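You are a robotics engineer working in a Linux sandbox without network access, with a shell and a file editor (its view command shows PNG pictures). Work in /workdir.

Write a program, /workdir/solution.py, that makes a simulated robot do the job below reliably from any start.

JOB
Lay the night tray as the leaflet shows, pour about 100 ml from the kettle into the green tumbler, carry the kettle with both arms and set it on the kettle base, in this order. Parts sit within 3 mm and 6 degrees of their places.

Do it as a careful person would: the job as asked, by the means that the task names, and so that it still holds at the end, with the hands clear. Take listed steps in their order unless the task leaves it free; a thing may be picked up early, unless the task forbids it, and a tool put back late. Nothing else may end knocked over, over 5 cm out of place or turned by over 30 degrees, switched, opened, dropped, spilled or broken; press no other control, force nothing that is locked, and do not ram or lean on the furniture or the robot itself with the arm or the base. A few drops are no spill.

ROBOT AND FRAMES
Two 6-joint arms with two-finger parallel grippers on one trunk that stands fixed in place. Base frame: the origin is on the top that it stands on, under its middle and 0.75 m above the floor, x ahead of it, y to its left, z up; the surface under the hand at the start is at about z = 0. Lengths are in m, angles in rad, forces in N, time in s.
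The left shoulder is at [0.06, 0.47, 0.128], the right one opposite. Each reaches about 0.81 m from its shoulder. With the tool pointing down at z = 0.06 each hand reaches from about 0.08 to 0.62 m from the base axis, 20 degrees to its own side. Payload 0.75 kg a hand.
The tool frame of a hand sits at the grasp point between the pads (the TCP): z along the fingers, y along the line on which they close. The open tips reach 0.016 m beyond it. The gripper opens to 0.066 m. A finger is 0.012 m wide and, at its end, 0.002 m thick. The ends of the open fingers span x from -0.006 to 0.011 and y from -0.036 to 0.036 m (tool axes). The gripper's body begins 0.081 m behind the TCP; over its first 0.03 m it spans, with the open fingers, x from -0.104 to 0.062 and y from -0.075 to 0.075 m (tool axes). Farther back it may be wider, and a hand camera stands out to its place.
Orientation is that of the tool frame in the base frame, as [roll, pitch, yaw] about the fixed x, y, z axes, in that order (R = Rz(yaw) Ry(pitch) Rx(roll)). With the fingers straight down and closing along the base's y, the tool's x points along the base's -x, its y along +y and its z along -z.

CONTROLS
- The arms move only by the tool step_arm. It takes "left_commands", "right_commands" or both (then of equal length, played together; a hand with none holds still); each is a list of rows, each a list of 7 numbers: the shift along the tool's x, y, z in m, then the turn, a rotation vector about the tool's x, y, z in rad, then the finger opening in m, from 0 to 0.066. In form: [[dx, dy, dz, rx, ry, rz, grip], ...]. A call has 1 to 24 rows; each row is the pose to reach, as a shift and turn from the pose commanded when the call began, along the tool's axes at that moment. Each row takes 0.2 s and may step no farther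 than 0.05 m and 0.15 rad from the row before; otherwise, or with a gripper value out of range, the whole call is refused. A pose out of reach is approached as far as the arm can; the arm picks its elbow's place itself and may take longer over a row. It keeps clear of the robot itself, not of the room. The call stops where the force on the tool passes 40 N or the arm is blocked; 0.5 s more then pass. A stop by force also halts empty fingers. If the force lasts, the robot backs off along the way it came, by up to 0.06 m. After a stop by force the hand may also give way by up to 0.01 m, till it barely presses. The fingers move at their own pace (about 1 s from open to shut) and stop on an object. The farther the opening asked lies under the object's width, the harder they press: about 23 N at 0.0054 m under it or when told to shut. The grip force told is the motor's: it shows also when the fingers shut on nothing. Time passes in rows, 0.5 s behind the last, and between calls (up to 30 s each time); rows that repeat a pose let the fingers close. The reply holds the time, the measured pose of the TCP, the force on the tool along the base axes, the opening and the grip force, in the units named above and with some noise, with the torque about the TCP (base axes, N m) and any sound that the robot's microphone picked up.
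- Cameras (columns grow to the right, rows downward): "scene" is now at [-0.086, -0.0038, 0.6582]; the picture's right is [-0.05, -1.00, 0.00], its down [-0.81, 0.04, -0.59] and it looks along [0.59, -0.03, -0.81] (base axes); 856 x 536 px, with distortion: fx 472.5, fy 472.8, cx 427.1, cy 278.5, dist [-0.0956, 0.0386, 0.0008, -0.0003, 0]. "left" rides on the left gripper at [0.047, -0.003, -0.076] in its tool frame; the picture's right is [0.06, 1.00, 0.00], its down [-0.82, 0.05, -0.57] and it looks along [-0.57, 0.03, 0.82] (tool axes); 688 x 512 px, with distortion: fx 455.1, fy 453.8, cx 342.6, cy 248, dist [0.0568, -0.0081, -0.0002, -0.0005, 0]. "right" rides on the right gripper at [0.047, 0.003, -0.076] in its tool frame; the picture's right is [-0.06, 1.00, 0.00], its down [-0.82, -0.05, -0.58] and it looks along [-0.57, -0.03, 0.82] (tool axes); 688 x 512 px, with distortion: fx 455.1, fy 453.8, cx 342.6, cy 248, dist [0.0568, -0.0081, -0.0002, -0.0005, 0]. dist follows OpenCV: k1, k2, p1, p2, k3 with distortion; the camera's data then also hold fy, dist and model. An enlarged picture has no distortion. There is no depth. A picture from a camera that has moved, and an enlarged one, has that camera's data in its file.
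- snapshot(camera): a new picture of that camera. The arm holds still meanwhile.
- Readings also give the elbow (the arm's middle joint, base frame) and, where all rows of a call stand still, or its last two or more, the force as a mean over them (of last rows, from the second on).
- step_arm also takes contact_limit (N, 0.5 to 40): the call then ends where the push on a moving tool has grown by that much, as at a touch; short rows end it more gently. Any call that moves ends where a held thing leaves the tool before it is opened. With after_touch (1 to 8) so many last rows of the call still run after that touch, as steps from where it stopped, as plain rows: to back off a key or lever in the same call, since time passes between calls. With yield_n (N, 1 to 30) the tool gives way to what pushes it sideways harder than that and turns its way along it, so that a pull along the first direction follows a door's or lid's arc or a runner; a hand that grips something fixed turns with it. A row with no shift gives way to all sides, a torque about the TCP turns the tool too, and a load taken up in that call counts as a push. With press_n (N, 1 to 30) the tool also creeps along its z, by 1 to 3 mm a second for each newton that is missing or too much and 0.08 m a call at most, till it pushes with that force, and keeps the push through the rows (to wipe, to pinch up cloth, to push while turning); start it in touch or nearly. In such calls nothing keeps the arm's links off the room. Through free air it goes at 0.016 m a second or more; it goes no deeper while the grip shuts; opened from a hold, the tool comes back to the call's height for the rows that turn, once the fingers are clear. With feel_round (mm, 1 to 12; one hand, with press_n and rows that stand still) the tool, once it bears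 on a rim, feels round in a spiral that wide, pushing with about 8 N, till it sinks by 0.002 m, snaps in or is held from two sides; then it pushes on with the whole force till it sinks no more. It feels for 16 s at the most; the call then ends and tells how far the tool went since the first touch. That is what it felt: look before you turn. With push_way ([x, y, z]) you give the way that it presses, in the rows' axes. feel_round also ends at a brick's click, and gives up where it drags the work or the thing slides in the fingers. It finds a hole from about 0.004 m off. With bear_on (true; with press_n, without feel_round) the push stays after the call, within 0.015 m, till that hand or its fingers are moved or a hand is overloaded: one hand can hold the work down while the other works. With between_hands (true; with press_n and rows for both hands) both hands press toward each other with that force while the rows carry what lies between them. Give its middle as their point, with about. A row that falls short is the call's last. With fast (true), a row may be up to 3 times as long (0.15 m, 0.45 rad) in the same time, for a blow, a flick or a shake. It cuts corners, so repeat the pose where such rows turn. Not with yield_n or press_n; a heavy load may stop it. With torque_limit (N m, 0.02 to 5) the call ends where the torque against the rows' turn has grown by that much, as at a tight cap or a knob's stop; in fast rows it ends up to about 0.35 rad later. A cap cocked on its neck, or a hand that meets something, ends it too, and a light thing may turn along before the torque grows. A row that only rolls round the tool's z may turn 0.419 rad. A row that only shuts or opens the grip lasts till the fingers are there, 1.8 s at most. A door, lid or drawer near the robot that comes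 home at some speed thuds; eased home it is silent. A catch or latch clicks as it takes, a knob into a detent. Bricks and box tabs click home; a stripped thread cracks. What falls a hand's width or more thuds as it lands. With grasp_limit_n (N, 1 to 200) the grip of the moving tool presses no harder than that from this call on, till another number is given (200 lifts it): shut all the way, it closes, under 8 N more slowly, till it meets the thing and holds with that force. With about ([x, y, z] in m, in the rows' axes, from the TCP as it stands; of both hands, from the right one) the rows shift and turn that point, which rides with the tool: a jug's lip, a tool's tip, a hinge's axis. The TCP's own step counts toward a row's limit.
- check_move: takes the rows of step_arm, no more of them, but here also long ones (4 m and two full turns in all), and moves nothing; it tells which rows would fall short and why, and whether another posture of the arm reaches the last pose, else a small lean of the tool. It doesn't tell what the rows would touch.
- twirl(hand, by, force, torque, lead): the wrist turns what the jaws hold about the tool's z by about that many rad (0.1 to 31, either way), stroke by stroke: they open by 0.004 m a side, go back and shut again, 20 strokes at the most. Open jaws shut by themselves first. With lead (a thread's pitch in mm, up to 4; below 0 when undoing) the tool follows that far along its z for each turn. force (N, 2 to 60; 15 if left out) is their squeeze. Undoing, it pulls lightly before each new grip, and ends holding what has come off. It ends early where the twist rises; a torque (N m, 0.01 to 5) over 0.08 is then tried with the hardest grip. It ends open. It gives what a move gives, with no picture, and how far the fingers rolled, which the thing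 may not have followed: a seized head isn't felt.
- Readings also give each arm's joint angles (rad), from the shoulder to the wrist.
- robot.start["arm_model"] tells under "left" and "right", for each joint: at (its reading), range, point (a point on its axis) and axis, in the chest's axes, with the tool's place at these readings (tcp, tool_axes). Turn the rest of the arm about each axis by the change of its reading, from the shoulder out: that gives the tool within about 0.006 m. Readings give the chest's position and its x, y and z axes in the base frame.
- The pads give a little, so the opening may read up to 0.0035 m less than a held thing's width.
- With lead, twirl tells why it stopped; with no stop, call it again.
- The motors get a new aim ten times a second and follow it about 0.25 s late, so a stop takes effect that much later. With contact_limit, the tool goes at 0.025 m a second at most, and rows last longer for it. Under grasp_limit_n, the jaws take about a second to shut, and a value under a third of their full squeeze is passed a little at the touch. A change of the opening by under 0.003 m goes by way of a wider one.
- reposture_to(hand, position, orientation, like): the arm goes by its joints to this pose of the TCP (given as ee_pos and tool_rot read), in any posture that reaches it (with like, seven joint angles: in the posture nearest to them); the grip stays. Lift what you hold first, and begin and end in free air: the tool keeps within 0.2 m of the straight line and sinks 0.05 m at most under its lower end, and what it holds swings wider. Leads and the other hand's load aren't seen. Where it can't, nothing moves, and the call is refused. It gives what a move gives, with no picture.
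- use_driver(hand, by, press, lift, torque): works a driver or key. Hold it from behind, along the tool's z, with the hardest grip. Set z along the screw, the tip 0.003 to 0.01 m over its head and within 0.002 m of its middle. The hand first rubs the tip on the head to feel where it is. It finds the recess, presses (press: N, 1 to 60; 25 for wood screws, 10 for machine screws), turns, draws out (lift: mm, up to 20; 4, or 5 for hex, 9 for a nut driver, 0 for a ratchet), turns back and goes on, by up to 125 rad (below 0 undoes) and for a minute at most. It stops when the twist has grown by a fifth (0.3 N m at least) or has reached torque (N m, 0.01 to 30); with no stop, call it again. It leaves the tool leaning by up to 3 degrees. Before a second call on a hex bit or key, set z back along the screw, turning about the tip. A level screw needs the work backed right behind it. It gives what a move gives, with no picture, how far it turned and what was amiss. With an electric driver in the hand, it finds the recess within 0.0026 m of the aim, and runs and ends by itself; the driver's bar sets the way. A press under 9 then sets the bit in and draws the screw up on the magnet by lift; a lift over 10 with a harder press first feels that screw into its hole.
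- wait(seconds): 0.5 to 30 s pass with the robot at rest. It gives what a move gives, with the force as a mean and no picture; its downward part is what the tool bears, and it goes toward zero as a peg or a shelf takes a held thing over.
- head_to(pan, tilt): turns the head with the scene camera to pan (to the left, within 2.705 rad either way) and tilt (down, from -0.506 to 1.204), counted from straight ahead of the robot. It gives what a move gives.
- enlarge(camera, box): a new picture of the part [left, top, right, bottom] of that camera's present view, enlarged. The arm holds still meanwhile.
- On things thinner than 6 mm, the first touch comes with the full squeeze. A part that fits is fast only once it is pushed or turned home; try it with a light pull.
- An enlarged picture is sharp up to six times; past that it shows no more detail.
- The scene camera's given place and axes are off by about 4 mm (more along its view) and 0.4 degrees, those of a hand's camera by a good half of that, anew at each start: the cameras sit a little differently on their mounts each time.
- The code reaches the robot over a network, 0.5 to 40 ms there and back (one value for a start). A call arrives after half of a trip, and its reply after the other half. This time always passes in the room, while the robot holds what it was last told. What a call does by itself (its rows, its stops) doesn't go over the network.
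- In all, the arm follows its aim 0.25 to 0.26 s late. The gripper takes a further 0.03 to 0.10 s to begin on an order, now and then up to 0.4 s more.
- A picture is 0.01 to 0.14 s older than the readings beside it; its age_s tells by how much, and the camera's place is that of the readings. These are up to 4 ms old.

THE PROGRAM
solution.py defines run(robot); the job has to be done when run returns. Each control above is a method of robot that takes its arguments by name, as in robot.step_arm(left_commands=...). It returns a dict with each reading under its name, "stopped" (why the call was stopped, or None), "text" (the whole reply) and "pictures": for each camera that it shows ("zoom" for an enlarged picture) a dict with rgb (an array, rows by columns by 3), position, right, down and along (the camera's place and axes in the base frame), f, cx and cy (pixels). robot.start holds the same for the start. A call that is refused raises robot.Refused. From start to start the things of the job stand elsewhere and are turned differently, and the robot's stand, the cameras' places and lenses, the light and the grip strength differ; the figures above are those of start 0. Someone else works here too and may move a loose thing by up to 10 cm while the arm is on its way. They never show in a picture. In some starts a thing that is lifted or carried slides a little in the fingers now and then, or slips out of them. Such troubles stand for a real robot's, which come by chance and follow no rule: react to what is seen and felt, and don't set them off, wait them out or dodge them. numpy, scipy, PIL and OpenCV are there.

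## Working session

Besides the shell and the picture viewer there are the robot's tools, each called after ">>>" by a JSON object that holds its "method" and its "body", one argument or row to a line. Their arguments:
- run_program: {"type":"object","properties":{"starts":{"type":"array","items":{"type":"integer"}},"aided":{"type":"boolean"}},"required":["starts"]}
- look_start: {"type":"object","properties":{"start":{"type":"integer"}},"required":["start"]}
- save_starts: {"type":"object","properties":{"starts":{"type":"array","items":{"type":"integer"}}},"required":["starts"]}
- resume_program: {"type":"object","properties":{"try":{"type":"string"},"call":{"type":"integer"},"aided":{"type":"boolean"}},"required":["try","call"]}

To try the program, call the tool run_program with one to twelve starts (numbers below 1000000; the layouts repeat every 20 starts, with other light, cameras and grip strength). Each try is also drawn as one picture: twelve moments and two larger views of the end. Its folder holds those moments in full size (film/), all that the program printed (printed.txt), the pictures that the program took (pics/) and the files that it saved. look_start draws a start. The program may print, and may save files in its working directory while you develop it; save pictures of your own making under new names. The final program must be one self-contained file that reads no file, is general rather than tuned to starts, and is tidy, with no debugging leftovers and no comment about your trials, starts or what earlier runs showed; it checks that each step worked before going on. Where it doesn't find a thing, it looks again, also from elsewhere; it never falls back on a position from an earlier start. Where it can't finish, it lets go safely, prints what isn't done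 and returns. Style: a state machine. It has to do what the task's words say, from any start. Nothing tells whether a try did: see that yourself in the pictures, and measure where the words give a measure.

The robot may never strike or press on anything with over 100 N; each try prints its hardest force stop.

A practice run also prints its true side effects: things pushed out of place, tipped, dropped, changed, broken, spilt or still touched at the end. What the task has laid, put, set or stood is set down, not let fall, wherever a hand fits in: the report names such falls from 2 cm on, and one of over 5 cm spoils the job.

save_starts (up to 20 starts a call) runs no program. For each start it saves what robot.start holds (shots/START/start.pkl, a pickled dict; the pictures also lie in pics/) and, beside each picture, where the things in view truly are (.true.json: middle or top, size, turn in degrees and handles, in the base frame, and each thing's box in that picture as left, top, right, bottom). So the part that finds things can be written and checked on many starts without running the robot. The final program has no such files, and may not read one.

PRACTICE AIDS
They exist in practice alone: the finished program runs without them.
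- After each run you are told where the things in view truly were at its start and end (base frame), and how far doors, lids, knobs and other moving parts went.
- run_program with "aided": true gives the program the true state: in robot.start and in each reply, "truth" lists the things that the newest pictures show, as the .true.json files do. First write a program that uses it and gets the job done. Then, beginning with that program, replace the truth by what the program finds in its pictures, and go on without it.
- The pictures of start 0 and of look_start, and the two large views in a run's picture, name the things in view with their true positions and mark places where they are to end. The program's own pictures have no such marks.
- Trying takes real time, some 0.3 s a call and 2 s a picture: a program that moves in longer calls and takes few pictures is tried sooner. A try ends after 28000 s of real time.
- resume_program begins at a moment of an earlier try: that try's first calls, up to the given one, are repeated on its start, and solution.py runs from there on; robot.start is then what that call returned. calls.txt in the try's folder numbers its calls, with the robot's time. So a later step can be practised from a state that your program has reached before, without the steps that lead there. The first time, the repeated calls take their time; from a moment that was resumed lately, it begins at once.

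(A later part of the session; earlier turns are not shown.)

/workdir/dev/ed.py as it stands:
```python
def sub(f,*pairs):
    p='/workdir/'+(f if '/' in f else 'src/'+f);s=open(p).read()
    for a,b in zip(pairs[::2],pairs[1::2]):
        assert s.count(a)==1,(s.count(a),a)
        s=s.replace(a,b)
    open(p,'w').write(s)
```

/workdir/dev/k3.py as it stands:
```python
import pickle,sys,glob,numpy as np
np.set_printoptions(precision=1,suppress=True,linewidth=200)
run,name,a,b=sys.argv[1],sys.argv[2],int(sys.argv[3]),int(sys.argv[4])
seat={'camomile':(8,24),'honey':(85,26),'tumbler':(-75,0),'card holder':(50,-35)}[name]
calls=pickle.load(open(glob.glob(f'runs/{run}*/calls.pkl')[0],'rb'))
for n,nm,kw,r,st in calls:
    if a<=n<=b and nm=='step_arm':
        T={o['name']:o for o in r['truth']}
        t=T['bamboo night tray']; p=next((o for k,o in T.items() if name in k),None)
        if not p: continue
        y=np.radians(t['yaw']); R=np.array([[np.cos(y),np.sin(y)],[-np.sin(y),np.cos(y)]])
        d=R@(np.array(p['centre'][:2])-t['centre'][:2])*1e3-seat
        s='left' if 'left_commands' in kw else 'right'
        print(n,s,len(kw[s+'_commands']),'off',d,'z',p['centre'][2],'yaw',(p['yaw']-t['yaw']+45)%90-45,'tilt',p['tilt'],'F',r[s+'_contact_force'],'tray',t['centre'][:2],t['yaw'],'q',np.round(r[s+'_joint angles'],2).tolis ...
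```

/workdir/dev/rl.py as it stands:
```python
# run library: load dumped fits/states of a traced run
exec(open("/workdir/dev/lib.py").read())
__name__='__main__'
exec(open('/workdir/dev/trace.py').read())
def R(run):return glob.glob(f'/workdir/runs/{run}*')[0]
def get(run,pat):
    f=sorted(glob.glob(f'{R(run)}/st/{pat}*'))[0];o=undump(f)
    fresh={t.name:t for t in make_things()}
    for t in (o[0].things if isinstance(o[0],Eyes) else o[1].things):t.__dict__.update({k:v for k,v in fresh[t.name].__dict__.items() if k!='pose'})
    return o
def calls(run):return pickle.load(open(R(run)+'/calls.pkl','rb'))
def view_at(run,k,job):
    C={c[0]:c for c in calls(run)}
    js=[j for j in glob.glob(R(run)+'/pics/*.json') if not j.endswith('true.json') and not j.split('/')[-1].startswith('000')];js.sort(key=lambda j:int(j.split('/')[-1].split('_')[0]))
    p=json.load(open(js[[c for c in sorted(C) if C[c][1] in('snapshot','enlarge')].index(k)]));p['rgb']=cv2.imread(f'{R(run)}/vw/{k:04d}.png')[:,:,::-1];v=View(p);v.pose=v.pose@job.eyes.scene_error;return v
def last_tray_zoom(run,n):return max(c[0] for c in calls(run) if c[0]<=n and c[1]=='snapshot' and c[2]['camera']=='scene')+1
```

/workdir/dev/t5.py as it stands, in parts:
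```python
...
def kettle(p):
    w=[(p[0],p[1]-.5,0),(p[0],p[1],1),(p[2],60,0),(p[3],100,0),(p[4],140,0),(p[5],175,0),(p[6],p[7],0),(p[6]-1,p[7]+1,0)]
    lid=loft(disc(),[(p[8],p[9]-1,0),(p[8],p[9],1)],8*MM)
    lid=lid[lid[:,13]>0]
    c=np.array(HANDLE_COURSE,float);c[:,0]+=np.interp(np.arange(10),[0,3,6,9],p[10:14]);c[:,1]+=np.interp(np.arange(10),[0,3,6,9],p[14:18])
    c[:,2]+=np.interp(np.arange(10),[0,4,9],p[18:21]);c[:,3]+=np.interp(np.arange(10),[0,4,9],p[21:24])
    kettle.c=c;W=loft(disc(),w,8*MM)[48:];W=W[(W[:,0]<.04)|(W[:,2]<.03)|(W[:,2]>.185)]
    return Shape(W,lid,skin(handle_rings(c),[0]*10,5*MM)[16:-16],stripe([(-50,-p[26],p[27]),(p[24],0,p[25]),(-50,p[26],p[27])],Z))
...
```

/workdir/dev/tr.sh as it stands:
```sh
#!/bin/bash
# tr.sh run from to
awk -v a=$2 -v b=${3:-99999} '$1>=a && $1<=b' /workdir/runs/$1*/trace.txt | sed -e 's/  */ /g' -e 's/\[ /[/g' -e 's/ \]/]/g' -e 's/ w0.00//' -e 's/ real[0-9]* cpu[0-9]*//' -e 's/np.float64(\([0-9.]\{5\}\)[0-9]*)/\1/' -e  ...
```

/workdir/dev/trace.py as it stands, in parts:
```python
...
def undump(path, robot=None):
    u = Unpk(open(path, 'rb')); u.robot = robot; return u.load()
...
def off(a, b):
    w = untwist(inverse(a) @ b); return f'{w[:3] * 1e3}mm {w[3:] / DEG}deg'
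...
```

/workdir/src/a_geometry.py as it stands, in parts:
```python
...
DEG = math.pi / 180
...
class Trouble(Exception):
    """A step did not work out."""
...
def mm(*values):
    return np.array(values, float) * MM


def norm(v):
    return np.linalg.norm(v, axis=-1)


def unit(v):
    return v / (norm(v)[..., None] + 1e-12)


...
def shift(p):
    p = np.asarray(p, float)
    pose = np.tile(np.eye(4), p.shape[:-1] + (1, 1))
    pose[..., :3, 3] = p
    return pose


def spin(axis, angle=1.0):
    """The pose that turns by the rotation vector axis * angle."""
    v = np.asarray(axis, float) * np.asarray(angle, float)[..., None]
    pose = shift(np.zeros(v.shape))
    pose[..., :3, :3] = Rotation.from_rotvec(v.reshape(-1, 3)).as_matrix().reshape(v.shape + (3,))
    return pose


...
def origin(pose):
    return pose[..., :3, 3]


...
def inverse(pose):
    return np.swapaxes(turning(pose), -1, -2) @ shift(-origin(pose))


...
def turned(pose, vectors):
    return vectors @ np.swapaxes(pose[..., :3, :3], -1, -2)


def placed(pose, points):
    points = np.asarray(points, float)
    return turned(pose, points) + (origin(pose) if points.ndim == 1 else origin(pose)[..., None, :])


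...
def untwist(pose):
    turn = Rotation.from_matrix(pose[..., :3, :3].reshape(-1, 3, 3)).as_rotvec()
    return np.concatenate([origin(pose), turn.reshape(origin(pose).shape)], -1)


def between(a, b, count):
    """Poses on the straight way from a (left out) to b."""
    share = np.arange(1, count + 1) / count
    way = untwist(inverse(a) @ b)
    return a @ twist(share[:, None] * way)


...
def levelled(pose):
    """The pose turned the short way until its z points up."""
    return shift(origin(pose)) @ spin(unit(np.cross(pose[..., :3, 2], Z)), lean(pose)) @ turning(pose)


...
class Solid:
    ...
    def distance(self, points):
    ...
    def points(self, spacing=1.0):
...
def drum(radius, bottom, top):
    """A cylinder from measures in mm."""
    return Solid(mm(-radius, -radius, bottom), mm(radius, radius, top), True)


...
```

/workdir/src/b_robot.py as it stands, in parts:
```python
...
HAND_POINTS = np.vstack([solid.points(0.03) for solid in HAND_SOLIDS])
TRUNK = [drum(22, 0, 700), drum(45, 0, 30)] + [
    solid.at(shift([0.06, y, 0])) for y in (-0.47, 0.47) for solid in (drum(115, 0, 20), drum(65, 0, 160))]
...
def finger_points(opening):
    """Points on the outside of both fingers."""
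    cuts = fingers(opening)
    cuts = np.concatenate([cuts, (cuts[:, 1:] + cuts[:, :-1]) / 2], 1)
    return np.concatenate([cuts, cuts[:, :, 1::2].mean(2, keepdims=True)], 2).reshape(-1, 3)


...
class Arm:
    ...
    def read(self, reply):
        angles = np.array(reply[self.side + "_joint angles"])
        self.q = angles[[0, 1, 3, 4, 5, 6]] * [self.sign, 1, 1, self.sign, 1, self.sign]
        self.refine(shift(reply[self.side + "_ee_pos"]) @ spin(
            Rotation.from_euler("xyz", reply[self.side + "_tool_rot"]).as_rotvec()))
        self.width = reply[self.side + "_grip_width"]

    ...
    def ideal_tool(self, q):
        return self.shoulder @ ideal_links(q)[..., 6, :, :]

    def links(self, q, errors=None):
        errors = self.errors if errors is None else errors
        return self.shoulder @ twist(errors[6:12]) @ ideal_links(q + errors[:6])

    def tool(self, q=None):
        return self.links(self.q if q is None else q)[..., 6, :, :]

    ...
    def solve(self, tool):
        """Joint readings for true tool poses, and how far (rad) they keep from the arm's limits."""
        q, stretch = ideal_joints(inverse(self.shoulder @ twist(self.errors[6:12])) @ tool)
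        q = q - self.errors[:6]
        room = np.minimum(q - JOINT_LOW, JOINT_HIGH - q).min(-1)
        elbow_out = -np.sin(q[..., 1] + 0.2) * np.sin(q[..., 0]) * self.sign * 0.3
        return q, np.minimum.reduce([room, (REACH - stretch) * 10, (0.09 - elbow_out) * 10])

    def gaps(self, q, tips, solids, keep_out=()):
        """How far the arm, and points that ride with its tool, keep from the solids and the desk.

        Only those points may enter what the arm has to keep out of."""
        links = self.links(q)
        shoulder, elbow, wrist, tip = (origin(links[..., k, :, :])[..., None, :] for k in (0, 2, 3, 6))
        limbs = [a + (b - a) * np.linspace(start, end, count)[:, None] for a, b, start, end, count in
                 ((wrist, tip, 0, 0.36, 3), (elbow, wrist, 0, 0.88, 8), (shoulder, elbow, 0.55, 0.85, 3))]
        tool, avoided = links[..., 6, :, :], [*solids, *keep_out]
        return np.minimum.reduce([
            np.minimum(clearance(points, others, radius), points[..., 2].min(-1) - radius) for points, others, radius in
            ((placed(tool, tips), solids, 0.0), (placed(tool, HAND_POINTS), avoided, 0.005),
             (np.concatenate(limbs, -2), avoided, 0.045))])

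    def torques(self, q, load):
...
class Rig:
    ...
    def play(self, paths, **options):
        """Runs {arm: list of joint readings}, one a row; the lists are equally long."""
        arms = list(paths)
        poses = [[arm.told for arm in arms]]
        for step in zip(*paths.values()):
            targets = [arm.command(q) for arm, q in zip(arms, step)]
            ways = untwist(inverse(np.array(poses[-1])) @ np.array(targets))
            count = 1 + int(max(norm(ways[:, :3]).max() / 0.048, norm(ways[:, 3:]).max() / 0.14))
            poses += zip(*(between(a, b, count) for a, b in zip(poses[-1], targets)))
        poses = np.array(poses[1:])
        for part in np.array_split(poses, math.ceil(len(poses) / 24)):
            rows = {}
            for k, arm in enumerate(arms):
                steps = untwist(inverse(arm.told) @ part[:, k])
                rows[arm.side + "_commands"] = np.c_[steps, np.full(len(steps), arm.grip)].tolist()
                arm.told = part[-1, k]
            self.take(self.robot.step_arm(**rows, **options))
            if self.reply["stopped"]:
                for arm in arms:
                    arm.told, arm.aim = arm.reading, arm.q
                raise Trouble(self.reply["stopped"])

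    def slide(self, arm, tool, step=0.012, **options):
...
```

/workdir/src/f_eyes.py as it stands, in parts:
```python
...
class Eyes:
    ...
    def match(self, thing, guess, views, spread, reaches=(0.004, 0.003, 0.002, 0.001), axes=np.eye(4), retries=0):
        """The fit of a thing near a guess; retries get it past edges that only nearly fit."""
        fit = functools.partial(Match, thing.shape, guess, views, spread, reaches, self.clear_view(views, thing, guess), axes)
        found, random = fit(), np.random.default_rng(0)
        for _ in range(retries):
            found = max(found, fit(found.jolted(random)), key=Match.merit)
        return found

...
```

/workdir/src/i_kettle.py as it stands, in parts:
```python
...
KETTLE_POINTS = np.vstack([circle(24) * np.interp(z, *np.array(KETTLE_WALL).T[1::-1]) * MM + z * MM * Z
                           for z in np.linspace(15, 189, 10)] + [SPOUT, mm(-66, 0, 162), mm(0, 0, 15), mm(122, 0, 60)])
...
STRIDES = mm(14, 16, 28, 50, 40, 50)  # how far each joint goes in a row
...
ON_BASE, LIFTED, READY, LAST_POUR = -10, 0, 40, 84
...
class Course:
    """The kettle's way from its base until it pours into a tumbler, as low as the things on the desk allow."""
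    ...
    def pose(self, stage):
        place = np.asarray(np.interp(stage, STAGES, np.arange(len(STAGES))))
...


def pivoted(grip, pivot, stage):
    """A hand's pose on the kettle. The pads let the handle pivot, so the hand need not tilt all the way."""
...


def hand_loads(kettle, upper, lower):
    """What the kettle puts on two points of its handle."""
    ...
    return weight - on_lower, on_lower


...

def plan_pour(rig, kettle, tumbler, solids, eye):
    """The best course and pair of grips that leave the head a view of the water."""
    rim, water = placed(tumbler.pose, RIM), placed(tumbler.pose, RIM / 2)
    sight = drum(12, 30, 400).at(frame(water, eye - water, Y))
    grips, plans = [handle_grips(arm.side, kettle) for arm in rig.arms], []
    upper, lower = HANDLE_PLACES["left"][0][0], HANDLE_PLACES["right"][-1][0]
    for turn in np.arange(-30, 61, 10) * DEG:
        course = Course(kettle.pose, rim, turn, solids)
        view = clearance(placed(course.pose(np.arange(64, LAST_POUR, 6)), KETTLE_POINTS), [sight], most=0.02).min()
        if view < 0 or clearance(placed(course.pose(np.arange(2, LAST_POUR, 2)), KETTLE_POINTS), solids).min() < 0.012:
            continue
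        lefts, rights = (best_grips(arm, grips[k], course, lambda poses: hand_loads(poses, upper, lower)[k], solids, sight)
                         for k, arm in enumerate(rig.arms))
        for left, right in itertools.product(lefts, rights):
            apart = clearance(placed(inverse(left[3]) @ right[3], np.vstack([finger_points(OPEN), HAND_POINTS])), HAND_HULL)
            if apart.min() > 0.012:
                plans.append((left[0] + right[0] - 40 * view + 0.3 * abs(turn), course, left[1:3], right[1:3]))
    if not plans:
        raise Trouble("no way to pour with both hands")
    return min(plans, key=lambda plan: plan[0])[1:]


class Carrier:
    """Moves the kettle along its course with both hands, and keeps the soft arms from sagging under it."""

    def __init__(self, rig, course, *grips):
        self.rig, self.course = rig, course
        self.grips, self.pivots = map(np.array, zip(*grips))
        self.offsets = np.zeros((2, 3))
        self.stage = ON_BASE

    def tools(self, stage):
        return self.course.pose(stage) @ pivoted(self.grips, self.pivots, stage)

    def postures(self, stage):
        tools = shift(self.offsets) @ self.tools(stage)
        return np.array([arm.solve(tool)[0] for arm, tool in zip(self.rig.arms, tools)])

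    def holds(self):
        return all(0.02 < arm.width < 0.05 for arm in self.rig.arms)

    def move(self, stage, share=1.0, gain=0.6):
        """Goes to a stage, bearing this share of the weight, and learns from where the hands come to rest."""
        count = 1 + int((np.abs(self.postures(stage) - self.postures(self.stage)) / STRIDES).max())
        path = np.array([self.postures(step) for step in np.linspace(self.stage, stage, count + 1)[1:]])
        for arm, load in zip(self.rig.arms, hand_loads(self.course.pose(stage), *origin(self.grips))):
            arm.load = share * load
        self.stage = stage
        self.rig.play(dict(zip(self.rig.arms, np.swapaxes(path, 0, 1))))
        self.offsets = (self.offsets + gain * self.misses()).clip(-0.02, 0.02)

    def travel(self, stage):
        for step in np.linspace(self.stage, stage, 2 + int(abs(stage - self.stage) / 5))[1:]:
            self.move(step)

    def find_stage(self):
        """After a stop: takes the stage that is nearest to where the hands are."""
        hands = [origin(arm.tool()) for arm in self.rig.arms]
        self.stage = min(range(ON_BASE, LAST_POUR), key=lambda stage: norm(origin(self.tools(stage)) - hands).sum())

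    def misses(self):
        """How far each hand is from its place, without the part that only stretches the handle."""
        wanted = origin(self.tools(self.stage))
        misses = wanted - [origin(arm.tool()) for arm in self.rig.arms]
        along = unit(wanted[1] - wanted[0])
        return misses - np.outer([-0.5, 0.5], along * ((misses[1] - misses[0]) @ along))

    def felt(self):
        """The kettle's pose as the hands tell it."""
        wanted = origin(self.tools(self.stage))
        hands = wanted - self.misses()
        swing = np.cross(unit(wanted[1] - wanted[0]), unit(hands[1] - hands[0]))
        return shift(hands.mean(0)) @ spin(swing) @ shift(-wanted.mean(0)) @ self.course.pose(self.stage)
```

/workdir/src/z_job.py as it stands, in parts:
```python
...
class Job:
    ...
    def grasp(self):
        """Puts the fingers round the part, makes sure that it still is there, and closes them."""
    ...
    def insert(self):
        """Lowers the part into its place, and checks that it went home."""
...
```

```bash
cd /workdir && python dev/k3.py 016_start60 honey 179 206 | cut -c1-110;  python dev/k3.py 016_start79 honey 234 261 | cut -c1-110; dev/tr.sh 016_start79 228 262 | grep -E "match_held|match tray" | cut -c1-100
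```

```text
179 left 4 off [-0.4  2.5] z 0.051 yaw -3.0 tilt 11 F [0.7, -0.5, 1.4] tray [0.254, 0.171] -93.0 q [0.86, 0.26
180 left 4 off [-1.4  2.4] z 0.039 yaw -3.0 tilt 11 F [0.8, -0.6, 1.8] tray [0.254, 0.171] -93.0 q [0.86, 0.28
181 left 2 off [-2.4  3.4] z 0.038 yaw -3.0 tilt 11 F [2.8, -6.3, -1.2] tray [0.254, 0.171] -93.0 q [0.86, 0.2
182 left 10 off [-0.3  1.5] z 0.036 yaw -4.0 tilt 9 F [-4.2, 2.8, 2.3] tray [0.254, 0.171] -93.0 q [0.92, 0.31
183 left 3 off [0.7 0.5] z 0.035 yaw -4.0 tilt 8 F [-2.5, 5.6, 19.3] tray [0.255, 0.171] -93.0 q [0.92, 0.31, 
186 left 4 off [-1.3  0.4] z 0.048 yaw -4.0 tilt 8 F [1.3, -0.7, -4.0] tray [0.255, 0.171] -93.0 q [0.92, 0.29
187 left 3 off [-0.2 -0.5] z 0.06 yaw -3.0 tilt 11 F [3.5, -5.5, -1.2] tray [0.255, 0.171] -93.0 q [0.86, 0.24
190 left 5 off [-0.2 -0.5] z 0.051 yaw -3.0 tilt 11 F [1.2, -0.8, 1.5] tray [0.255, 0.171] -93.0 q [0.86, 0.27
191 left 4 off [-0.3  0.5] z 0.039 yaw -3.0 tilt 11 F [0.7, -0.9, 0.9] tray [0.255, 0.171] -93.0 q [0.85, 0.29
192 left 2 off [-3.3  1.3] z 0.038 yaw -3.0 tilt 11 F [2.8, -5.5, -2.0] tray [0.255, 0.171] -93.0 q [0.85, 0.2
193 left 10 off [-1.3  0.4] z 0.036 yaw -6.0 tilt 4 F [-3.7, 4.8, 1.5] tray [0.255, 0.171] -93.0 q [0.91, 0.31
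194 left 3 off [-0.2 -0.5] z 0.035 yaw -6.0 tilt 5 F [-2.9, 7.6, 16.4] tray [0.255, 0.171] -93.0 q [0.91, 0.31
197 left 4 off [-2.2 -0.6] z 0.049 yaw -6.0 tilt 4 F [0.7, 0.1, -4.2] tray [0.255, 0.171] -93.0 q [0.91, 0.29,
198 left 3 off [-1.3  0.4] z 0.06 yaw -6.0 tilt 8 F [3.4, -4.5, -0.5] tray [0.255, 0.171] -93.0 q [0.86, 0.26,
201 left 5 off [-1.3  0.4] z 0.05 yaw -6.0 tilt 8 F [-2.9, 2.5, -0.2] tray [0.255, 0.171] -93.0 q [0.85, 0.29,
202 left 4 off [-1.3  0.4] z 0.039 yaw -6.0 tilt 8 F [1.0, -0.9, 1.1] tray [0.255, 0.171] -93.0 q [0.85, 0.31,
203 left 2 off [-4.3  0.3] z 0.038 yaw -6.0 tilt 8 F [3.9, -7.2, -1.1] tray [0.255, 0.171] -93.0 q [0.84, 0.31
204 left 10 off [-0.3  0.5] z 0.035 yaw -6.0 tilt 1 F [-4.1, 4.1, 1.2] tray [0.255, 0.173] -93.0 q [0.9, 0.34,
205 left 3 off [-0.3  0.5] z 0.029 yaw -6.0 tilt 2 F [0.1, 0.0, 1.4] tray [0.255, 0.172] -93.0 q [0.91, 0.35, 
234 left 5 off [0.2 1.3] z 0.05 yaw 24.0 tilt 7 F [1.1, -1.5, 1.2] tray [0.225, 0.11] -102.0 q [1.2, 0.61, 0.0
235 left 4 off [0.2 1.3] z 0.038 yaw 24.0 tilt 8 F [1.3, -1.2, 1.1] tray [0.225, 0.11] -102.0 q [1.2, 0.63, 0.
236 left 2 off [1.9 2.7] z 0.036 yaw 24.0 tilt 8 F [-2.5, 5.2, 0.7] tray [0.225, 0.11] -102.0 q [1.2, 0.65, 0.
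237 left 10 off [-0.6  0.1] z 0.028 yaw 25.0 tilt 1 F [2.3, -7.6, -2.5] tray [0.225, 0.11] -102.0 q [1.2, 0.55
238 left 3 off [ 0.6 -0.6] z 0.028 yaw 24.0 tilt 1 F [-0.2, 2.5, 10.2] tray [0.225, 0.11] -102.0 q [1.2, 0.55,
241 left 4 off [-1.4 -1.1] z 0.044 yaw 24.0 tilt 1 F [-0.3, -0.3, -3.3] tray [0.225, 0.11] -102.0 q [1.2, 0.52
242 left 5 off [1.2 1.5] z 0.055 yaw 24.0 tilt 17 F [-3.8, 8.6, -1.5] tray [0.225, 0.11] -102.0 q [1.2, 0.75, 
245 left 4 off [2.1 1.7] z 0.046 yaw 24.0 tilt 16 F [3.7, -8.3, 2.0] tray [0.225, 0.11] -102.0 q [1.2, 0.74, 0
246 left 4 off [4.5 5.3] z 0.043 yaw 25.0 tilt 14 F [2.9, -4.8, 12.6] tray [0.225, 0.11] -102.0 q [1.2, 0.74, 
247 left 2 off [7.2 6.9] z 0.043 yaw 25.0 tilt 14 F [-0.2, 4.3, 8.0] tray [0.225, 0.11] -102.0 q [1.2, 0.76, 0
248 left 10 off [3.7 4.1] z 0.039 yaw 24.0 tilt 6 F [4.6, -6.5, 7.2] tray [0.225, 0.11] -102.0 q [1.2, 0.63, 0
249 left 3 off [1.7 3.7] z 0.037 yaw 24.0 tilt 1 F [-0.1, 0.6, 21.1] tray [0.225, 0.11] -102.0 q [1.2, 0.63, 0
252 left 4 off [0.4 0.3] z 0.047 yaw 24.0 tilt 0 F [0.0, 1.1, -4.3] tray [0.225, 0.11] -102.0 q [1.2, 0.62, 0.
253 left 3 off [-1.6 -0.1] z 0.06 yaw 24.0 tilt 7 F [-2.7, 8.1, -1.8] tray [0.225, 0.11] -102.0 q [1.2, 0.71, 
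256 left 4 off [-1.4 -1.1] z 0.051 yaw 24.0 tilt 9 F [-1.2, 3.6, 1.1] tray [0.225, 0.11] -102.0 q [1.21, 0.74,
257 left 4 off [ 0.6 -0.6] z 0.041 yaw 24.0 tilt 8 F [-0.3, -1.0, 4.4] tray [0.225, 0.11] -102.0 q [1.21, 0.75
258 left 2 off [3.3 1. ] z 0.04 yaw 24.0 tilt 9 F [-0.5, 3.8, -0.3] tray [0.225, 0.11] -102.0 q [1.21, 0.77, 0
259 left 10 off [-0.4 -0.9] z 0.03 yaw 24.0 tilt 1 F [3.3, -8.3, -1.1] tray [0.225, 0.11] -102.0 q [1.21, 0.65
260 left 3 off [-0.4 -0.9] z 0.028 yaw 24.0 tilt 1 F [0.3, -0.8, 3.3] tray [0.225, 0.11] -102.0 q [1.21, 0.65,
 228 match_held honey jar q0.76 seen231 [0.9 0.8 0.7]mm [-0.6 -0.9 -0.]deg
 233 match tray q0.80 seen802 [0.3 0.1 0.1]mm [0. 0.1 0.]deg
 233 match_held honey jar q0.72 seen310 [-0. -0.1 0.2]mm [-0. -0. -0.]deg
 240 match tray q0.77 seen650 [0.2 0.4 -0.3]mm [0.1 0.1 0.1]deg
 240 match_held honey jar q0.77 seen108 [-0.3 -0.6 4.7]mm [0. -8.9 -0.1]deg
 244 match tray q0.79 seen831 [0. -0.1 0.5]mm [0. 0.1 -0.1]deg
 244 match_held honey jar q0.57 seen280 [0.2 -0.1 -1.]mm [0. 1.1 0.]deg
 251 match tray q0.79 seen784 [0.1 -0.1 0.]mm [0. 0.1 -0.1]deg
 251 match_held honey jar q0.76 seen258 [1.7 0.7 -4.2]mm [-0.5 0.5 0.]deg
 255 match tray q0.81 seen818 [-0. -0.3 0.5]mm [0. 0.1 -0.1]deg
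 255 match_held honey jar q0.68 seen285 [1. 0.1 -0.5]mm [0. -1.2 -0.]deg
 262 match tray q0.79 seen650 [0.2 0.2 -0.4]mm [0.1 0.1 -0.1]deg
 262 match_held honey jar q0.72 seen229 [-2.1 -0.6 1.2]mm [-0.2 2.5 0.1]deg
```

```bash
cd /workdir && cat > dev/k4.py <<'E'
exec(open('/workdir/dev/rl.py').read())
run=sys.argv[1]
C={c[0]:c for c in calls(run)}
for f in sorted(glob.glob(R(run)+'/st/s*')):
    if not any(k in f for k in('bring','set_down','let_go','return')): continue
    name,job=undump(f); n=int(f.split('/')[-1][1:5]); c=job.carrier
    T={o['name']:o for o in C[n][3]['truth']}
    up=(np.array(T['kettle lid']['centre'])-T['kettle base']['centre'])*1e3 if 'kettle lid' in T and 'kettle base' in T else None
    print(n,name,'stage',round(c.stage,1),'true',T['kettle']['centre'],T['kettle']['yaw'],T['kettle']['tilt'],'lid-base',up,'believed',off(c.course.pose(c.stage),job.kettle.pose))
    for k,arm in enumerate(job.rig.arms):
        print('     ',arm.side,'grip at',c.grips[k][:3,3]*1e3,'y',(c.grips[k][:3,1]*57).round(0),'hand off wanted (kettle axes)',turned(inverse(job.kettle.pose),untwist(arm.tool()@inverse(c.tools(c.stage)[k]))[3:])/DEG)
E
python dev/k4.py 016_start68 | head -30
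cat > dev/k5.py <<'E'
exec(open('/workdir/dev/rl.py').read())
name,job=get('016_start73','s0193')
C={c[0]:c for c in calls('016_start73')}
arm=job.rig.right
for n in (193,194,201,206,211):
    arm.read(C[n][3]); t=arm.ideal_tool(arm.q)
    d=lambda pts:[round(float(s.distance(pts).min())*1e3) for s in TRUNK[:2]]
    print(n,'hand',d(placed(t,np.vstack([s.points(0.005) for s in HAND_SOLIDS]))),'cam',d(placed(t,HAND_SOLIDS[1].points(.005))),'rear',d(placed(t,HAND_SOLIDS[2].points(.005))),'coarse',d(placed(t,HAND_POINTS)),'fingers',d(placed(t,finger_points(arm.width))),'gap',arm.gaps(arm.q,finger_points(arm.width),TRUNK), 'true-ideal',(origin(arm.tool())-origin(t))*1e3)
arm.q=arm.solve(job.part.pose@job.move.grasp@job.move.roll)[0];t=arm.ideal_tool(arm.q)
print('goal',d(placed(t,np.vstack([s.points(0.005) for s in HAND_SOLIDS]))),d(placed(t,finger_points(.066))),arm.gaps(arm.q,finger_points(arm.width),TRUNK))
E
python dev/k5.py
```

```text
326 BRING_KETTLE stage 0 true [0.48, 0.209, 0.132] -93.0 2 lid-base [ -2.  -2. 206.] believed [-3.  -2.5 -0.1]mm [-0.1  1.4 -0.4]deg
      left grip at [ 68.4   0.1 189.5] y [-0. 56.  9.] hand off wanted (kettle axes) [-0.1 -0.3  0. ]
      right grip at [112.7   2.9  82.1] y [-18. -54.   7.] hand off wanted (kettle axes) [-0.3 -0.7 -0. ]
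453 RETURN_KETTLE stage 71.5 true [0.291, 0.084, 0.209] -79.0 75 lid-base [-202.  -64.  192.] believed [ 1.1 -0.  -1.5]mm [ 0.  -0.9 -0. ]deg
      left grip at [ 69.8   2.  186.6] y [ 1. 56.  8.] hand off wanted (kettle axes) [-0.8 -1.2  0.8]
      right grip at [107.4   2.6  76.7] y [-18. -53.   9.] hand off wanted (kettle axes) [ 1.4 -1.2  0.9]
468 SET_DOWN stage 0.0 true [0.477, 0.21, 0.128] -92.0 6 lid-base [  0.   7. 198.] believed [ 249.1 -170.7  123.1]mm [  6.3 -72.5   8.7]deg
      left grip at [ 69.8   2.  186.6] y [ 1. 56.  8.] hand off wanted (kettle axes) [ 0.8 -0.8  0.5]
      right grip at [107.4   2.6  76.7] y [-18. -53.   9.] hand off wanted (kettle axes) [ 2.2 -0.9 -1. ]
499 SET_DOWN stage 0.0 true [0.491, 0.211, 0.114] -93.0 5 lid-base [ 14.  -1. 187.] believed [  1.8  -4.8 -12.1]mm [ 0.6  0.7 -0.5]deg
      left grip at [ 79.   13.7 176.7] y [ 4. 56.  9.] hand off wanted (kettle axes) [ 0.8 -1.2  1.2]
      right grip at [101.5  15.7  62.8] y [-18. -53.  10.] hand off wanted (kettle axes) [ 1.3 -0.6  2.9]
530 SET_DOWN stage 0.0 true [0.49, 0.212, 0.114] -96.0 5 lid-base [ 16.   1. 186.] believed [ -4.   -2.  -12.6]mm [-0.6  1.2 -0.4]deg
      left grip at [ 77.1  11.2 179.2] y [ 6. 56.  9.] hand off wanted (kettle axes) [ 0.5 -1.5  0.1]
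      right grip at [99.4 12.  65.3] y [-20. -52.  11.] hand off wanted (kettle axes) [ 1.5 -0.4  3.2]
561 SET_DOWN stage 0.0 true [0.479, 0.208, 0.128] -96.0 4 lid-base [  2.  -1. 200.] believed [ -1.1  -4.6 -18.7]mm [-1.6  0.  -0.7]deg
      left grip at [ 80.5  -0.3 185.5] y [ 5. 56. 11.] hand off wanted (kettle axes) [ 0.6 -1.2  0.4]
      right grip at [104.6   3.3  72. ] y [-20. -53.   9.] hand off wanted (kettle axes) [ 2.1 -0.7  3.2]
592 SET_DOWN stage 0.0 true [0.48, 0.207, 0.129] -95.0 3 lid-base [  2.  -2. 202.] believed [ -1.1  -6.7 -20. ]mm [-1.7  0.2 -0.8]deg
      left grip at [ 80.3  -0.7 186.8] y [ 5. 56. 11.] hand off wanted (kettle axes) [ 0.5 -1.4  0.6]
      right grip at [104.6   3.3  73.3] y [-20. -53.   9.] hand off wanted (kettle axes) [ 2.2 -0.6  3.1]
623 SET_DOWN stage 0.0 true [0.478, 0.207, 0.13] -95.0 3 lid-base [  1.  -2. 202.] believed [ -1.8  -6.2 -20.5]mm [-1.5  0.5 -0.5]deg
      left grip at [ 80.9  -1.  187. ] y [ 5. 56. 11.] hand off wanted (kettle axes) [ 0.4 -0.9  0.6]
      right grip at [105.    2.9  73.5] y [-20. -53.   9.] hand off wanted (kettle axes) [ 2.2 -0.5  3.1]
654 SET_DOWN stage 0.0 true [0.48, 0.208, 0.129] -95.0 3 lid-base [  2.   0. 201.] believed [  0.3  -5.4 -19.7]mm [-1.3  0.3 -0.4]deg
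      left grip at [ 80.4  -0.3 186.1] y [ 5. 56. 11.] hand off wanted (kettle axes) [ 0.4 -1.1  0.6]
      right grip at [104.4   3.4  72.6] y [-20. -53.   9.] hand off wanted (kettle axes) [ 2.2 -0.7  3.2]
685 SET_DOWN stage 0.0 true [0.48, 0.206, 0.129] -96.0 3 lid-base [  2.  -3. 201.] believed [ -0.8  -5.5 -20.9]mm [-1.6  0.6 -0.3]deg
      left grip at [ 80.7  -1.3 187.2] y [ 5. 56. 11.] hand off wanted (kettle axes) [ 0.7 -0.7  0.3]
      right grip at [104.5   2.7  73.6] y [-20. -53.   9.] hand off wanted (kettle axes) [ 2.6 -0.7  3. ]
193 hand [3, 59] cam [69, 126] rear [63, 76] coarse [3, 59] fingers [17, 32] gap 0.004963807614541603 true-ideal [-1.8 -8.4 -1.6]
194 hand [4, 50] cam [71, 119] rear [62, 69] coarse [5, 50] fingers [19, 25] gap 0.007192877578604919 true-ideal [-1.7 -8.5 -1.6]
201 hand [-1, 102] cam [86, 173] rear [8, 102] coarse [4, 102] fingers [16, 83] gap -0.00012871074786715338 true-ideal [-2.9 -7.6 -1.3]
206 hand [1, 87] cam [99, 168] rear [1, 87] coarse [2, 87] fingers [33, 84] gap 0.0004070505545278125 true-ideal [-2.9 -7.8 -1.3]
211 hand [4, 97] cam [93, 173] rear [4, 97] coarse [5, 97] fingers [25, 86] gap 0.004576890180248504 true-ideal [-2.9 -7.7 -1.3]
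goal [5, 26] [19, 9] 0.006187539391929083
```

```bash
cd /workdir && cat dev/ed.py
cat > /tmp/e1.py <<'E'
import sys; sys.path.insert(0,'/workdir/dev')
from ed import sub
sub('b_robot', '''            if self.reply["stopped"]:
                for arm in arms:
                    arm.told, arm.aim = arm.reading, arm.q
                raise Trouble(self.reply["stopped"])
''', '''            if self.reply["stopped"] or "out of reach" in self.reply["text"]:
                for arm in arms:
                    arm.told, arm.aim = arm.reading, arm.q
                raise Trouble(self.reply["stopped"] or "an arm fell short of its pose")
''',
'''        tool, avoided = links[..., 6, :, :], [*solids, *keep_out]
''', '''        tool, avoided = links[..., 6, :, :], [*solids, *keep_out]
''',
'''             (np.concatenate(limbs, -2), avoided, 0.045))])
''', '''             (np.concatenate(limbs, -2), avoided, 0.045), (placed(self.ideal_tool(q), HAND_POINTS), [MAST], 0.007))])
''',
'''        Only those points may enter what the arm has to keep out of."""''',
'''        Only those points may enter what the arm has to keep out of. The robot itself keeps the hand from
        its mast, and goes by the readings for that."""''',
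'''TRUNK = [drum(22, 0, 700), drum(45, 0, 30)] + [''', '''MAST = drum(22, 0, 700)
TRUNK = [MAST, drum(45, 0, 30)] + [''')

sub('i_kettle', '''def plan_pour(rig, kettle, tumbler, solids, eye):
    """The best course and pair of grips that leave the head a view of the water."""''',
'''def plan_pour(rig, kettle, rest, tumbler, solids, eye):
    """The best course from the kettle's rest, and pair of grips, that leave the head a view of the water."""''',
'Course(kettle.pose, rim, turn, solids)', 'Course(rest, rim, turn, solids)')
s=open('/workdir/src/i_kettle.py').read()
s=s[:s.index('class Carrier:')]+'''class Carrier:
    """Moves the kettle along its course with both hands, and keeps the soft arms from sagging under it."""

    def __init__(self, rig, course, *grips):
        self.rig, self.course = rig, course
        self.grips, self.pivots = map(np.array, zip(*grips))
        self.offsets = np.zeros((2, 3))
        self.stage = LIFTED
        self.astray = np.eye(4)  # leads from the course to the kettle, until that has been brought onto it

    def pose(self, stage):
        return self.astray @ self.course.pose(stage)

    def tools(self, stage):
        return self.pose(stage) @ pivoted(self.grips, self.pivots, stage)

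    def postures(self, stage):
        tools = shift(self.offsets) @ self.tools(stage)
        return np.array([arm.solve(tool)[0] for arm, tool in zip(self.rig.arms, tools)])

    def free_arms(self):
        return [arm for arm in self.rig.arms if arm.grip > 0 or not 0.02 < arm.width < 0.05]

    def move(self, stage, share=1.0, gain=0.6):
        """Goes to a stage, bearing this share of the weight, and learns from where the hands come to rest."""
        count = 1 + int((np.abs(self.postures(stage) - self.postures(self.stage)) / STRIDES).max())
        path = np.array([self.postures(step) for step in np.linspace(self.stage, stage, count + 1)[1:]])
        for arm, load in zip(self.rig.arms, hand_loads(self.pose(stage), *origin(self.grips))):
            arm.load = share * load
        self.stage = stage
        self.rig.play(dict(zip(self.rig.arms, np.swapaxes(path, 0, 1))))
        if self.free_arms():
            raise Trouble("a hand has lost the kettle")
        self.offsets = (self.offsets + gain * self.misses()).clip(-0.02, 0.02)

    def travel(self, stage):
        for step in np.linspace(self.stage, stage, 2 + int(abs(stage - self.stage) / 5))[1:]:
            self.move(step)

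    def meet(self, kettle):
        """Takes the kettle to be at this pose, beside the nearest stage of the course."""
        stages = np.arange(LIFTED, LAST_POUR)
        ways = placed(self.course.pose(stages), KETTLE_POINTS) - placed(kettle, KETTLE_POINTS)
        self.stage = stages[norm(ways[..., :2]).mean(1).argmin()]
        self.astray = kettle @ inverse(self.course.pose(self.stage))

    def take_up(self, kettle):
        """Takes over the weight of the kettle where it stands or hangs, lifts it and brings it onto the course."""
        self.meet(kettle)
        self.grips[:, :3, 3] = placed(inverse(kettle), [origin(arm.tool()) for arm in self.rig.arms])
        self.offsets = np.zeros((2, 3))
        goal, lifts = self.course.pose(self.stage), shift(np.outer(mm(2.5, 6, 12.5, 20, 25), Z)) @ kettle
        count = 1 + int(norm(placed(goal, KETTLE_POINTS) - placed(lifts[-1], KETTLE_POINTS)).max() / 0.012)
        for k, pose in enumerate([*lifts, *between(lifts[-1], goal, count)]):
            self.astray = pose @ inverse(goal)
            self.move(self.stage, min(0.4 * (k + 1), 1), 0.4)

    def misses(self):
        """How far each hand is from its place, without the part that only stretches the handle."""
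        wanted = origin(self.tools(self.stage))
        misses = wanted - [origin(arm.tool()) for arm in self.rig.arms]
        along = unit(wanted[1] - wanted[0])
        return misses - np.outer([-0.5, 0.5], along * ((misses[1] - misses[0]) @ along))

    def felt(self):
        """The kettle's pose as the hands tell it."""
        wanted = origin(self.tools(self.stage))
        hands = wanted - self.misses()
        swing = np.cross(unit(wanted[1] - wanted[0]), unit(hands[1] - hands[0]))
        return shift(hands.mean(0)) @ spin(swing) @ shift(-wanted.mean(0)) @ self.pose(self.stage)

    def correct(self, seen):
        """Moves the grips to where the kettle has slid in them, and turns them as it takes to right it."""
        places = placed(inverse(seen) @ self.felt(), origin(self.grips))
        self.grips = inverse(seen) @ self.pose(self.stage) @ self.grips
        self.grips[:, :3, 3] = places
'''
open('/workdir/src/i_kettle.py','w').write(s)
E
python /tmp/e1.py; cat src/d_vision.py | sed -n 95,198p; cat src/j_water.py
```

```text
def sub(f,*pairs):
    p='/workdir/'+(f if '/' in f else 'src/'+f);s=open(p).read()
    for a,b in zip(pairs[::2],pairs[1::2]):
        assert s.count(a)==1,(s.count(a),a)
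        s=s.replace(a,b)
    open(p,'w').write(s)


class Match:
    """A shape's pose, fitted to its edges in one view or more.

    spread says how far (m, rad) the pose may lie from the guess, about the shape's middle and along the
    axes. Edge points under the floor are left out. The first of the reaches is how far edges are sought.
    The state holds the shift and turn from the guess, and a shift for each view."""

    def __init__(self, shape, guess, views, spread, reaches, floor, axes, state=None):
        self.shape, self.views, self.floor = shape, views, floor
        self.state = np.zeros(6 + 3 * len(views)) if state is None else state
        self.pose = about(placed(guess, shape.middle), twist(self.state[:6])) @ guess
        spreads = np.r_[np.broadcast_to(spread[0], 3), np.broadcast_to(spread[1], 3),
                        np.repeat([view.slack + 1e-6 for view in views], 3)]
        self.prior = np.diag(spreads ** -2.0)
        basis = np.kron(np.eye(2), axes[:3, :3])
        self.prior[:6, :6] = basis @ self.prior[:6, :6] @ basis.T
        self.quality = self.worth = self.seen = 0.0
        self.information = np.zeros((6, 6))
        for reach in reaches:
            sightings = [self.sight(k, reach) for k in range(len(views))]
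            sightings = [sighting for sighting in sightings if sighting]
            if not sightings:
                break
            self.improve(*map(np.concatenate, zip(*sightings)), reach)

    def merit(self):
        return self.quality - 0.004 * self.state @ self.prior @ self.state

    def jolted(self, random):
        """A state near this one, from which to fit anew."""
        return self.state + 0.6 * np.linalg.solve(np.linalg.cholesky(self.prior).T, random.normal(size=len(self.state)))

    def pose_in(self, k):
        """The pose as view k has it."""
        return shift(self.state[6 + 3 * k:9 + 3 * k]) @ self.pose

    def anchor_views(self):
        """Moves the cameras so that all views agree on the shape's place."""
        for view, offset in zip(self.views, self.state[6:].reshape(-1, 3)):
            view.pose, view.slack = shift(-offset) @ view.pose, min(view.slack, 0.0004)

    def sight(self, k, reach):
        """How each edge point in view k moves with the state, and where edges lie across it (m)."""
        view, pose = self.views[k], self.pose_in(k)
        outline = view.outline(self.shape, pose)
        keep = view.in_sight(outline[1]) & (outline[0][:, 2] > self.floor) & (view.grain(outline[0]) > 0)
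        if keep.sum() < 8:
            return None
        points, pixels, normals, lengths = (values[keep] for values in outline)
        grain = view.grain(points)
        offsets, clear = view.steps(pixels, normals, reach / np.median(grain))
        pull = np.stack([dot(view.project(points + 1e-4 * axis) - pixels, normals) for axis in (X, Y, Z)], -1)
        pull *= grain[:, None] / 1e-4
        slopes = np.zeros((len(points), len(self.state)))
        slopes[:, :3] = slopes[:, 6 + 3 * k:9 + 3 * k] = pull
        slopes[:, 3:6] = np.cross(points - placed(pose, self.shape.middle), pull)
        return slopes, offsets * grain[:, None], clear, lengths, np.hypot(0.45 * grain, 0.0002)

    def improve(self, slopes, offsets, clear, lengths, noise, reach):
        change = np.zeros(len(self.state))
        for width in np.geomspace(0.6 * reach, 0.2 * reach, 7):
            width = np.maximum(width, 1.5 * noise)
            votes = clear / (1 + ((offsets - (slopes @ change)[:, None]) / width[:, None]) ** 2) ** 2
            best = np.arange(len(votes)), votes.argmax(1)
            weights = votes[best] * lengths / 0.006 / np.maximum(noise, 0.3 * width) ** 2
            normal = slopes.T @ (slopes * weights[:, None])
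            change = np.linalg.solve(normal + self.prior, slopes.T @ (weights * offsets[best]) - self.prior @ self.state)
        self.state += change
        self.pose = about(placed(self.pose, self.shape.middle), twist(change[:6])) @ self.pose
        self.information = normal[:6, :6]
        misses = (offsets - (slopes @ change)[:, None]) / (2.5 * noise[:, None])
        self.seen = lengths.sum()
        self.quality = (clear * np.exp(-misses ** 2)).max(1) @ lengths / max(self.seen, 2.5 * self.shape.size)


def search(view, shape, poses, reach, floor=-1.0):
    """Slides each pose at its height to where its edges fit the picture best; gives the poses, best first."""
    grain = float(view.grain(placed(poses[0], shape.middle)))
    scale = min(1.0, grain / max(0.0012, shape.size / 45))
    small = cv2.resize(view.rgb, None, fx=scale, fy=scale, interpolation=cv2.INTER_AREA)
    small = cv2.GaussianBlur(np.log(small + 25), (0, 0), 0.7)
    du, dv = (cv2.Sobel(small, -1, *order, scale=0.125) for order in ((1, 0), (0, 1)))
    hidden = cv2.resize(view.hidden, small.shape[1::-1], interpolation=cv2.INTER_NEAREST) > 0
    whole, maps = (du ** 2 + dv ** 2).sum(-1), []
    for angle in np.arange(8) * math.pi / 8:
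        part = ((du * math.cos(angle) + dv * math.sin(angle)) ** 2).sum(-1)
        clear = (part / (whole + 0.03 ** 2)) ** 2
        clear = cv2.GaussianBlur(clear, (0, 0), 1.0) - 0.5 * cv2.blur(clear, (15, 15))
        maps.append(np.where(hidden, 0.1, clear))
    span = math.ceil(reach * scale / grain)
    padded = np.pad(np.array(maps, np.float32), [(0, 0)] + 2 * [(2 * span + 1, 2 * span + 1)], constant_values=0.1)
    windows = np.lib.stride_tricks.sliding_window_view(padded, (2 * span + 1, 2 * span + 1), (1, 2))
    found = []
    for pose in poses:
        points, pixels, normals, lengths = view.outline(shape, pose)
        u, v = (np.rint((pixels + 0.5) * scale - 0.5).astype(int) + span + 1).clip(0, np.array(windows.shape[2:0:-1]) - 1).T
        lengths = lengths * (points[:, 2] > floor)
        scores = np.tensordot(lengths / (lengths.sum() + 1e-9), windows[np.rint(heading(normals) * 8 / math.pi).astype(int) % 8, v, u], 1)
        slide = (np.array(np.unravel_index(scores.argmax(), scores.shape))[::-1] - span) / scale
        middle = placed(pose, shape.middle)
        found.append((scores.max(), shift(view.on_level(view.project(middle) + slide, middle[2])[0] - middle) @ pose))
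    return [pose for _, pose in sorted(found, key=lambda pair: -pair[0])]

# ---------------------------------------------------------------------------------- the water

WANTED_ML, LEAST_ML = 100, 88
FLOOR, BORE = 0.01, ([0, 0.11], [0.0232, 0.0266])  # inside the tumbler: its floor, and radius by height
LEVELS = np.arange(-45, 95) * MM  # the first water shows at the near side of the floor, as if it were lower
NO_WATER = LEVELS[0]


def millilitres(level):
    return max(0.0, math.pi * np.interp((FLOOR + level) / 2, *BORE) ** 2 * (level - FLOOR) * 1e6)


class Gauge:
    """Reads the water's level from the head: water makes the green tumbler bluer, up to its surface's far edge."""

    def __init__(self, eyes, overview, tumbler, kettle, level):
        self.eyes, self.overview, self.tumbler, self.kettle = eyes, overview, tumbler, kettle
        angles = heading(origin(tumbler.pose) - origin(overview.pose)) + np.linspace(-45, 45, 41) * DEG
        arc = np.stack([np.cos(angles), np.sin(angles), 0 * angles], -1)
        self.points = origin(tumbler.pose) + np.interp(LEVELS, *BORE)[:, None, None] * arc + LEVELS[:, None, None] * Z
        self.level_before, self.before = level, None

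    def blueness(self):
        """A new picture's blueness on the far wall, as [level, place]; NaN where the wall is hidden."""
        view = self.eyes.zoom(self.overview, self.tumbler.middle(), 0.07)
        view.hide(placed(self.kettle.pose, KETTLE_POINTS))
        pixels = view.project(self.points)
        _, green, blue = np.moveaxis(np.log(view.sample(pixels, 2.0) + 4), -1, 0)
        return np.where(view.in_sight(pixels.reshape(-1, 2)).reshape(green.shape), blue - green, np.nan)

    @staticmethod
    def shows_flow(first, second):
        """Whether two pictures with the kettle at rest differ as only running water makes them."""
        change = np.abs(second - first)[np.isfinite(second - first)]
        if change.size < 0.3 * first.size:
            raise Trouble("the tumbler is out of the head's sight")
        return (change > max(0.085, 16 * np.quantile(change, 0.25))).sum() > 15

    def level(self, blueness):
        """The height up to which most of the wall has become bluer; the narrow stream is left out."""
        wet = np.nan_to_num(np.clip((blueness - self.before) / 0.06, 0, 1) - 0.45, nan=-0.05)
        wet = median_filter(wet, (1, 11)).mean(1)
        above = LEVELS >= self.level_before
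        return LEVELS[above][np.cumsum(wet[above]).argmax()]Traceback (most recent call last):
  File "/tmp/e1.py", line 3, in <module>
    sub('b_robot', '''            if self.reply["stopped"]:
    ~~~^^^^^^^^^^^^^^^^^^^^^^^^^^^^^^^^^^^^^^^^^^^^^^^^^^^^
                    for arm in arms:
                    ^^^^^^^^^^^^^^^^
    ...<16 lines>...
    '''TRUNK = [drum(22, 0, 700), drum(45, 0, 30)] + [''', '''MAST = drum(22, 0, 700)
    ^^^^^^^^^^^^^^^^^^^^^^^^^^^^^^^^^^^^^^^^^^^^^^^^^^^^^^^^^^^^^^^^^^^^^^^^^^^^^^^^^
    TRUNK = [MAST, drum(45, 0, 30)] + [''')
    ^^^^^^^^^^^^^^^^^^^^^^^^^^^^^^^^^^^^^^^
  File "/workdir/dev/ed.py", line 2, in sub
    p='/workdir/'+(f if '/' in f else 'src/'+f);s=open(p).read()
                                                  ~~~~^^^
FileNotFoundError: [Errno 2] No such file or directory: '/workdir/src/b_robot'
```

```bash
cd /workdir && sed -i "s#('src/'+f)#XX#; s#else 'src/'+f)#else 'src/'+f+('' if f.endswith('.py') else '.py'))#" dev/ed.py && cat > dev/k6.py <<'E'
exec(open('/workdir/dev/rl.py').read())
for run in sys.argv[1:]:
    chooses={int(f.split('/')[-1][1:5]) for f in glob.glob(R(run)+'/st/s*choose*')}; first=None
    for f in sorted(glob.glob(R(run)+'/st/f*match_kettle*')):
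        eyes,k,a,kw=undump(f)
        if len(a[1])!=1: continue
        v=a[1][0]; T={o['name']:o for o in v.truth}
        old=eyes.match(k,*a,**kw)
        up=shift(-a[0][2,3]*Z)@levelled(a[0]); m=eyes.match(k,up,[v],k.looseness,(0.006,0.003,0.002,0.001),retries=8)
        lid=np.array(T['kettle lid']['centre']) if 'kettle lid' in T else np.array(T['kettle']['centre'])+0.0275*np.array([-np.cos(np.radians(T['kettle']['yaw'])),-np.sin(np.radians(T['kettle']['yaw'])),0])
        now=np.array([origin(old.pose),origin(m.pose),lid])
        if first is None: first=now; print(run,f'q{m.quality:.2f}'); continue
        d=(now-first)*1e3; print('   ',f.split('/')[-1][1:5],'old',d[0],'new',d[1],f'q{m.quality:.2f}','true',d[2][:2],'err',(d[1]-d[2])[:2])
E
python dev/k6.py 016_start{60,62,63,64,67,68,74,76,79} 015_start45; python /tmp/e1.py
```

```text
016_start60 q0.52
    0420 old [-0.6  1.5  1.8] new [1.8 1.9 0.3] q0.52 true [1. 2.] err [ 0.8 -0.1]
016_start62 q0.52
    0442 old [-0.5  1.3  0.5] new [ 1.7  1.7 -0.2] q0.52 true [1. 1.] err [0.7 0.7]
016_start63 q0.53
    0404 old [-0.4  0.7  4.1] new [ 0.3  1.2 -0.1] q0.51 true [0. 1.] err [0.3 0.2]
016_start64 q0.53
    0431 old [-4.  -0.2  2.3] new [-0.6  0.8 -0. ] q0.54 true [-1.  0.] err [0.4 0.8]
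016_start67 q0.52
    0444 old [-2.6 -1.2  4.9] new [-3.4 -2.2 -0.2] q0.52 true [-4. -3.] err [0.6 0.8]
    0500 old [-2.4  1.1  1. ] new [-1.1  0.6 -0.2] q0.53 true [-2.  0.] err [0.9 0.6]
016_start68 q0.51
    0787 old [-6.4 -5.6  5.1] new [-3.9 -4.7  1.6] q0.48 true [-5. -7.] err [1.1 2.3]
016_start74 q0.51
    0425 old [-4.4 -0.6  5.9] new [ 0.2  1.7 -0.1] q0.51 true [0. 1.] err [0.2 0.7]
    0481 old [-1.5 -0.1  1.1] new [ 0.9  0.2 -0. ] q0.51 true [0. 0.] err [0.9 0.2]
016_start76 q0.47
    0461 old [ 5.1  4.3 -2.1] new [ 0.   2.9 -0.4] q0.47 true [-1.  2.] err [1.  0.9]
    0525 old [ 9.3  1.6 -2. ] new [ 4.5  0.5 -0.6] q0.47 true [4. 0.] err [0.5 0.5]
    0577 old [ 3.6 -0.1 -2.1] new [ 1.6 -0.6 -0. ] q0.46 true [ 1. -1.] err [0.6 0.4]
    0643 old [ 3.3  1.6 -0.9] new [ 2.   1.6 -0.3] q0.46 true [1. 1.] err [1.  0.6]
    0691 old [ 3.2  1.  -0.6] new [ 2.1  1.2 -0.5] q0.47 true [1. 0.] err [1.1 1.2]
    0755 old [ 0.6 -0.  -0.2] new [-0.5  0.2 -0.4] q0.46 true [-1. -1.] err [0.5 1.2]
016_start79 q0.52
    0482 old [-4.1  1.6  0.4] new [-1.9  1.6 -0.1] q0.54 true [-2.  1.] err [0.1 0.6]
015_start45 q0.48
    0418 old [2.7 0.2 1.2] new [ 2.3  0.2 -0.5] q0.48 true [ 1. -1.] err [1.3 1.2]
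```

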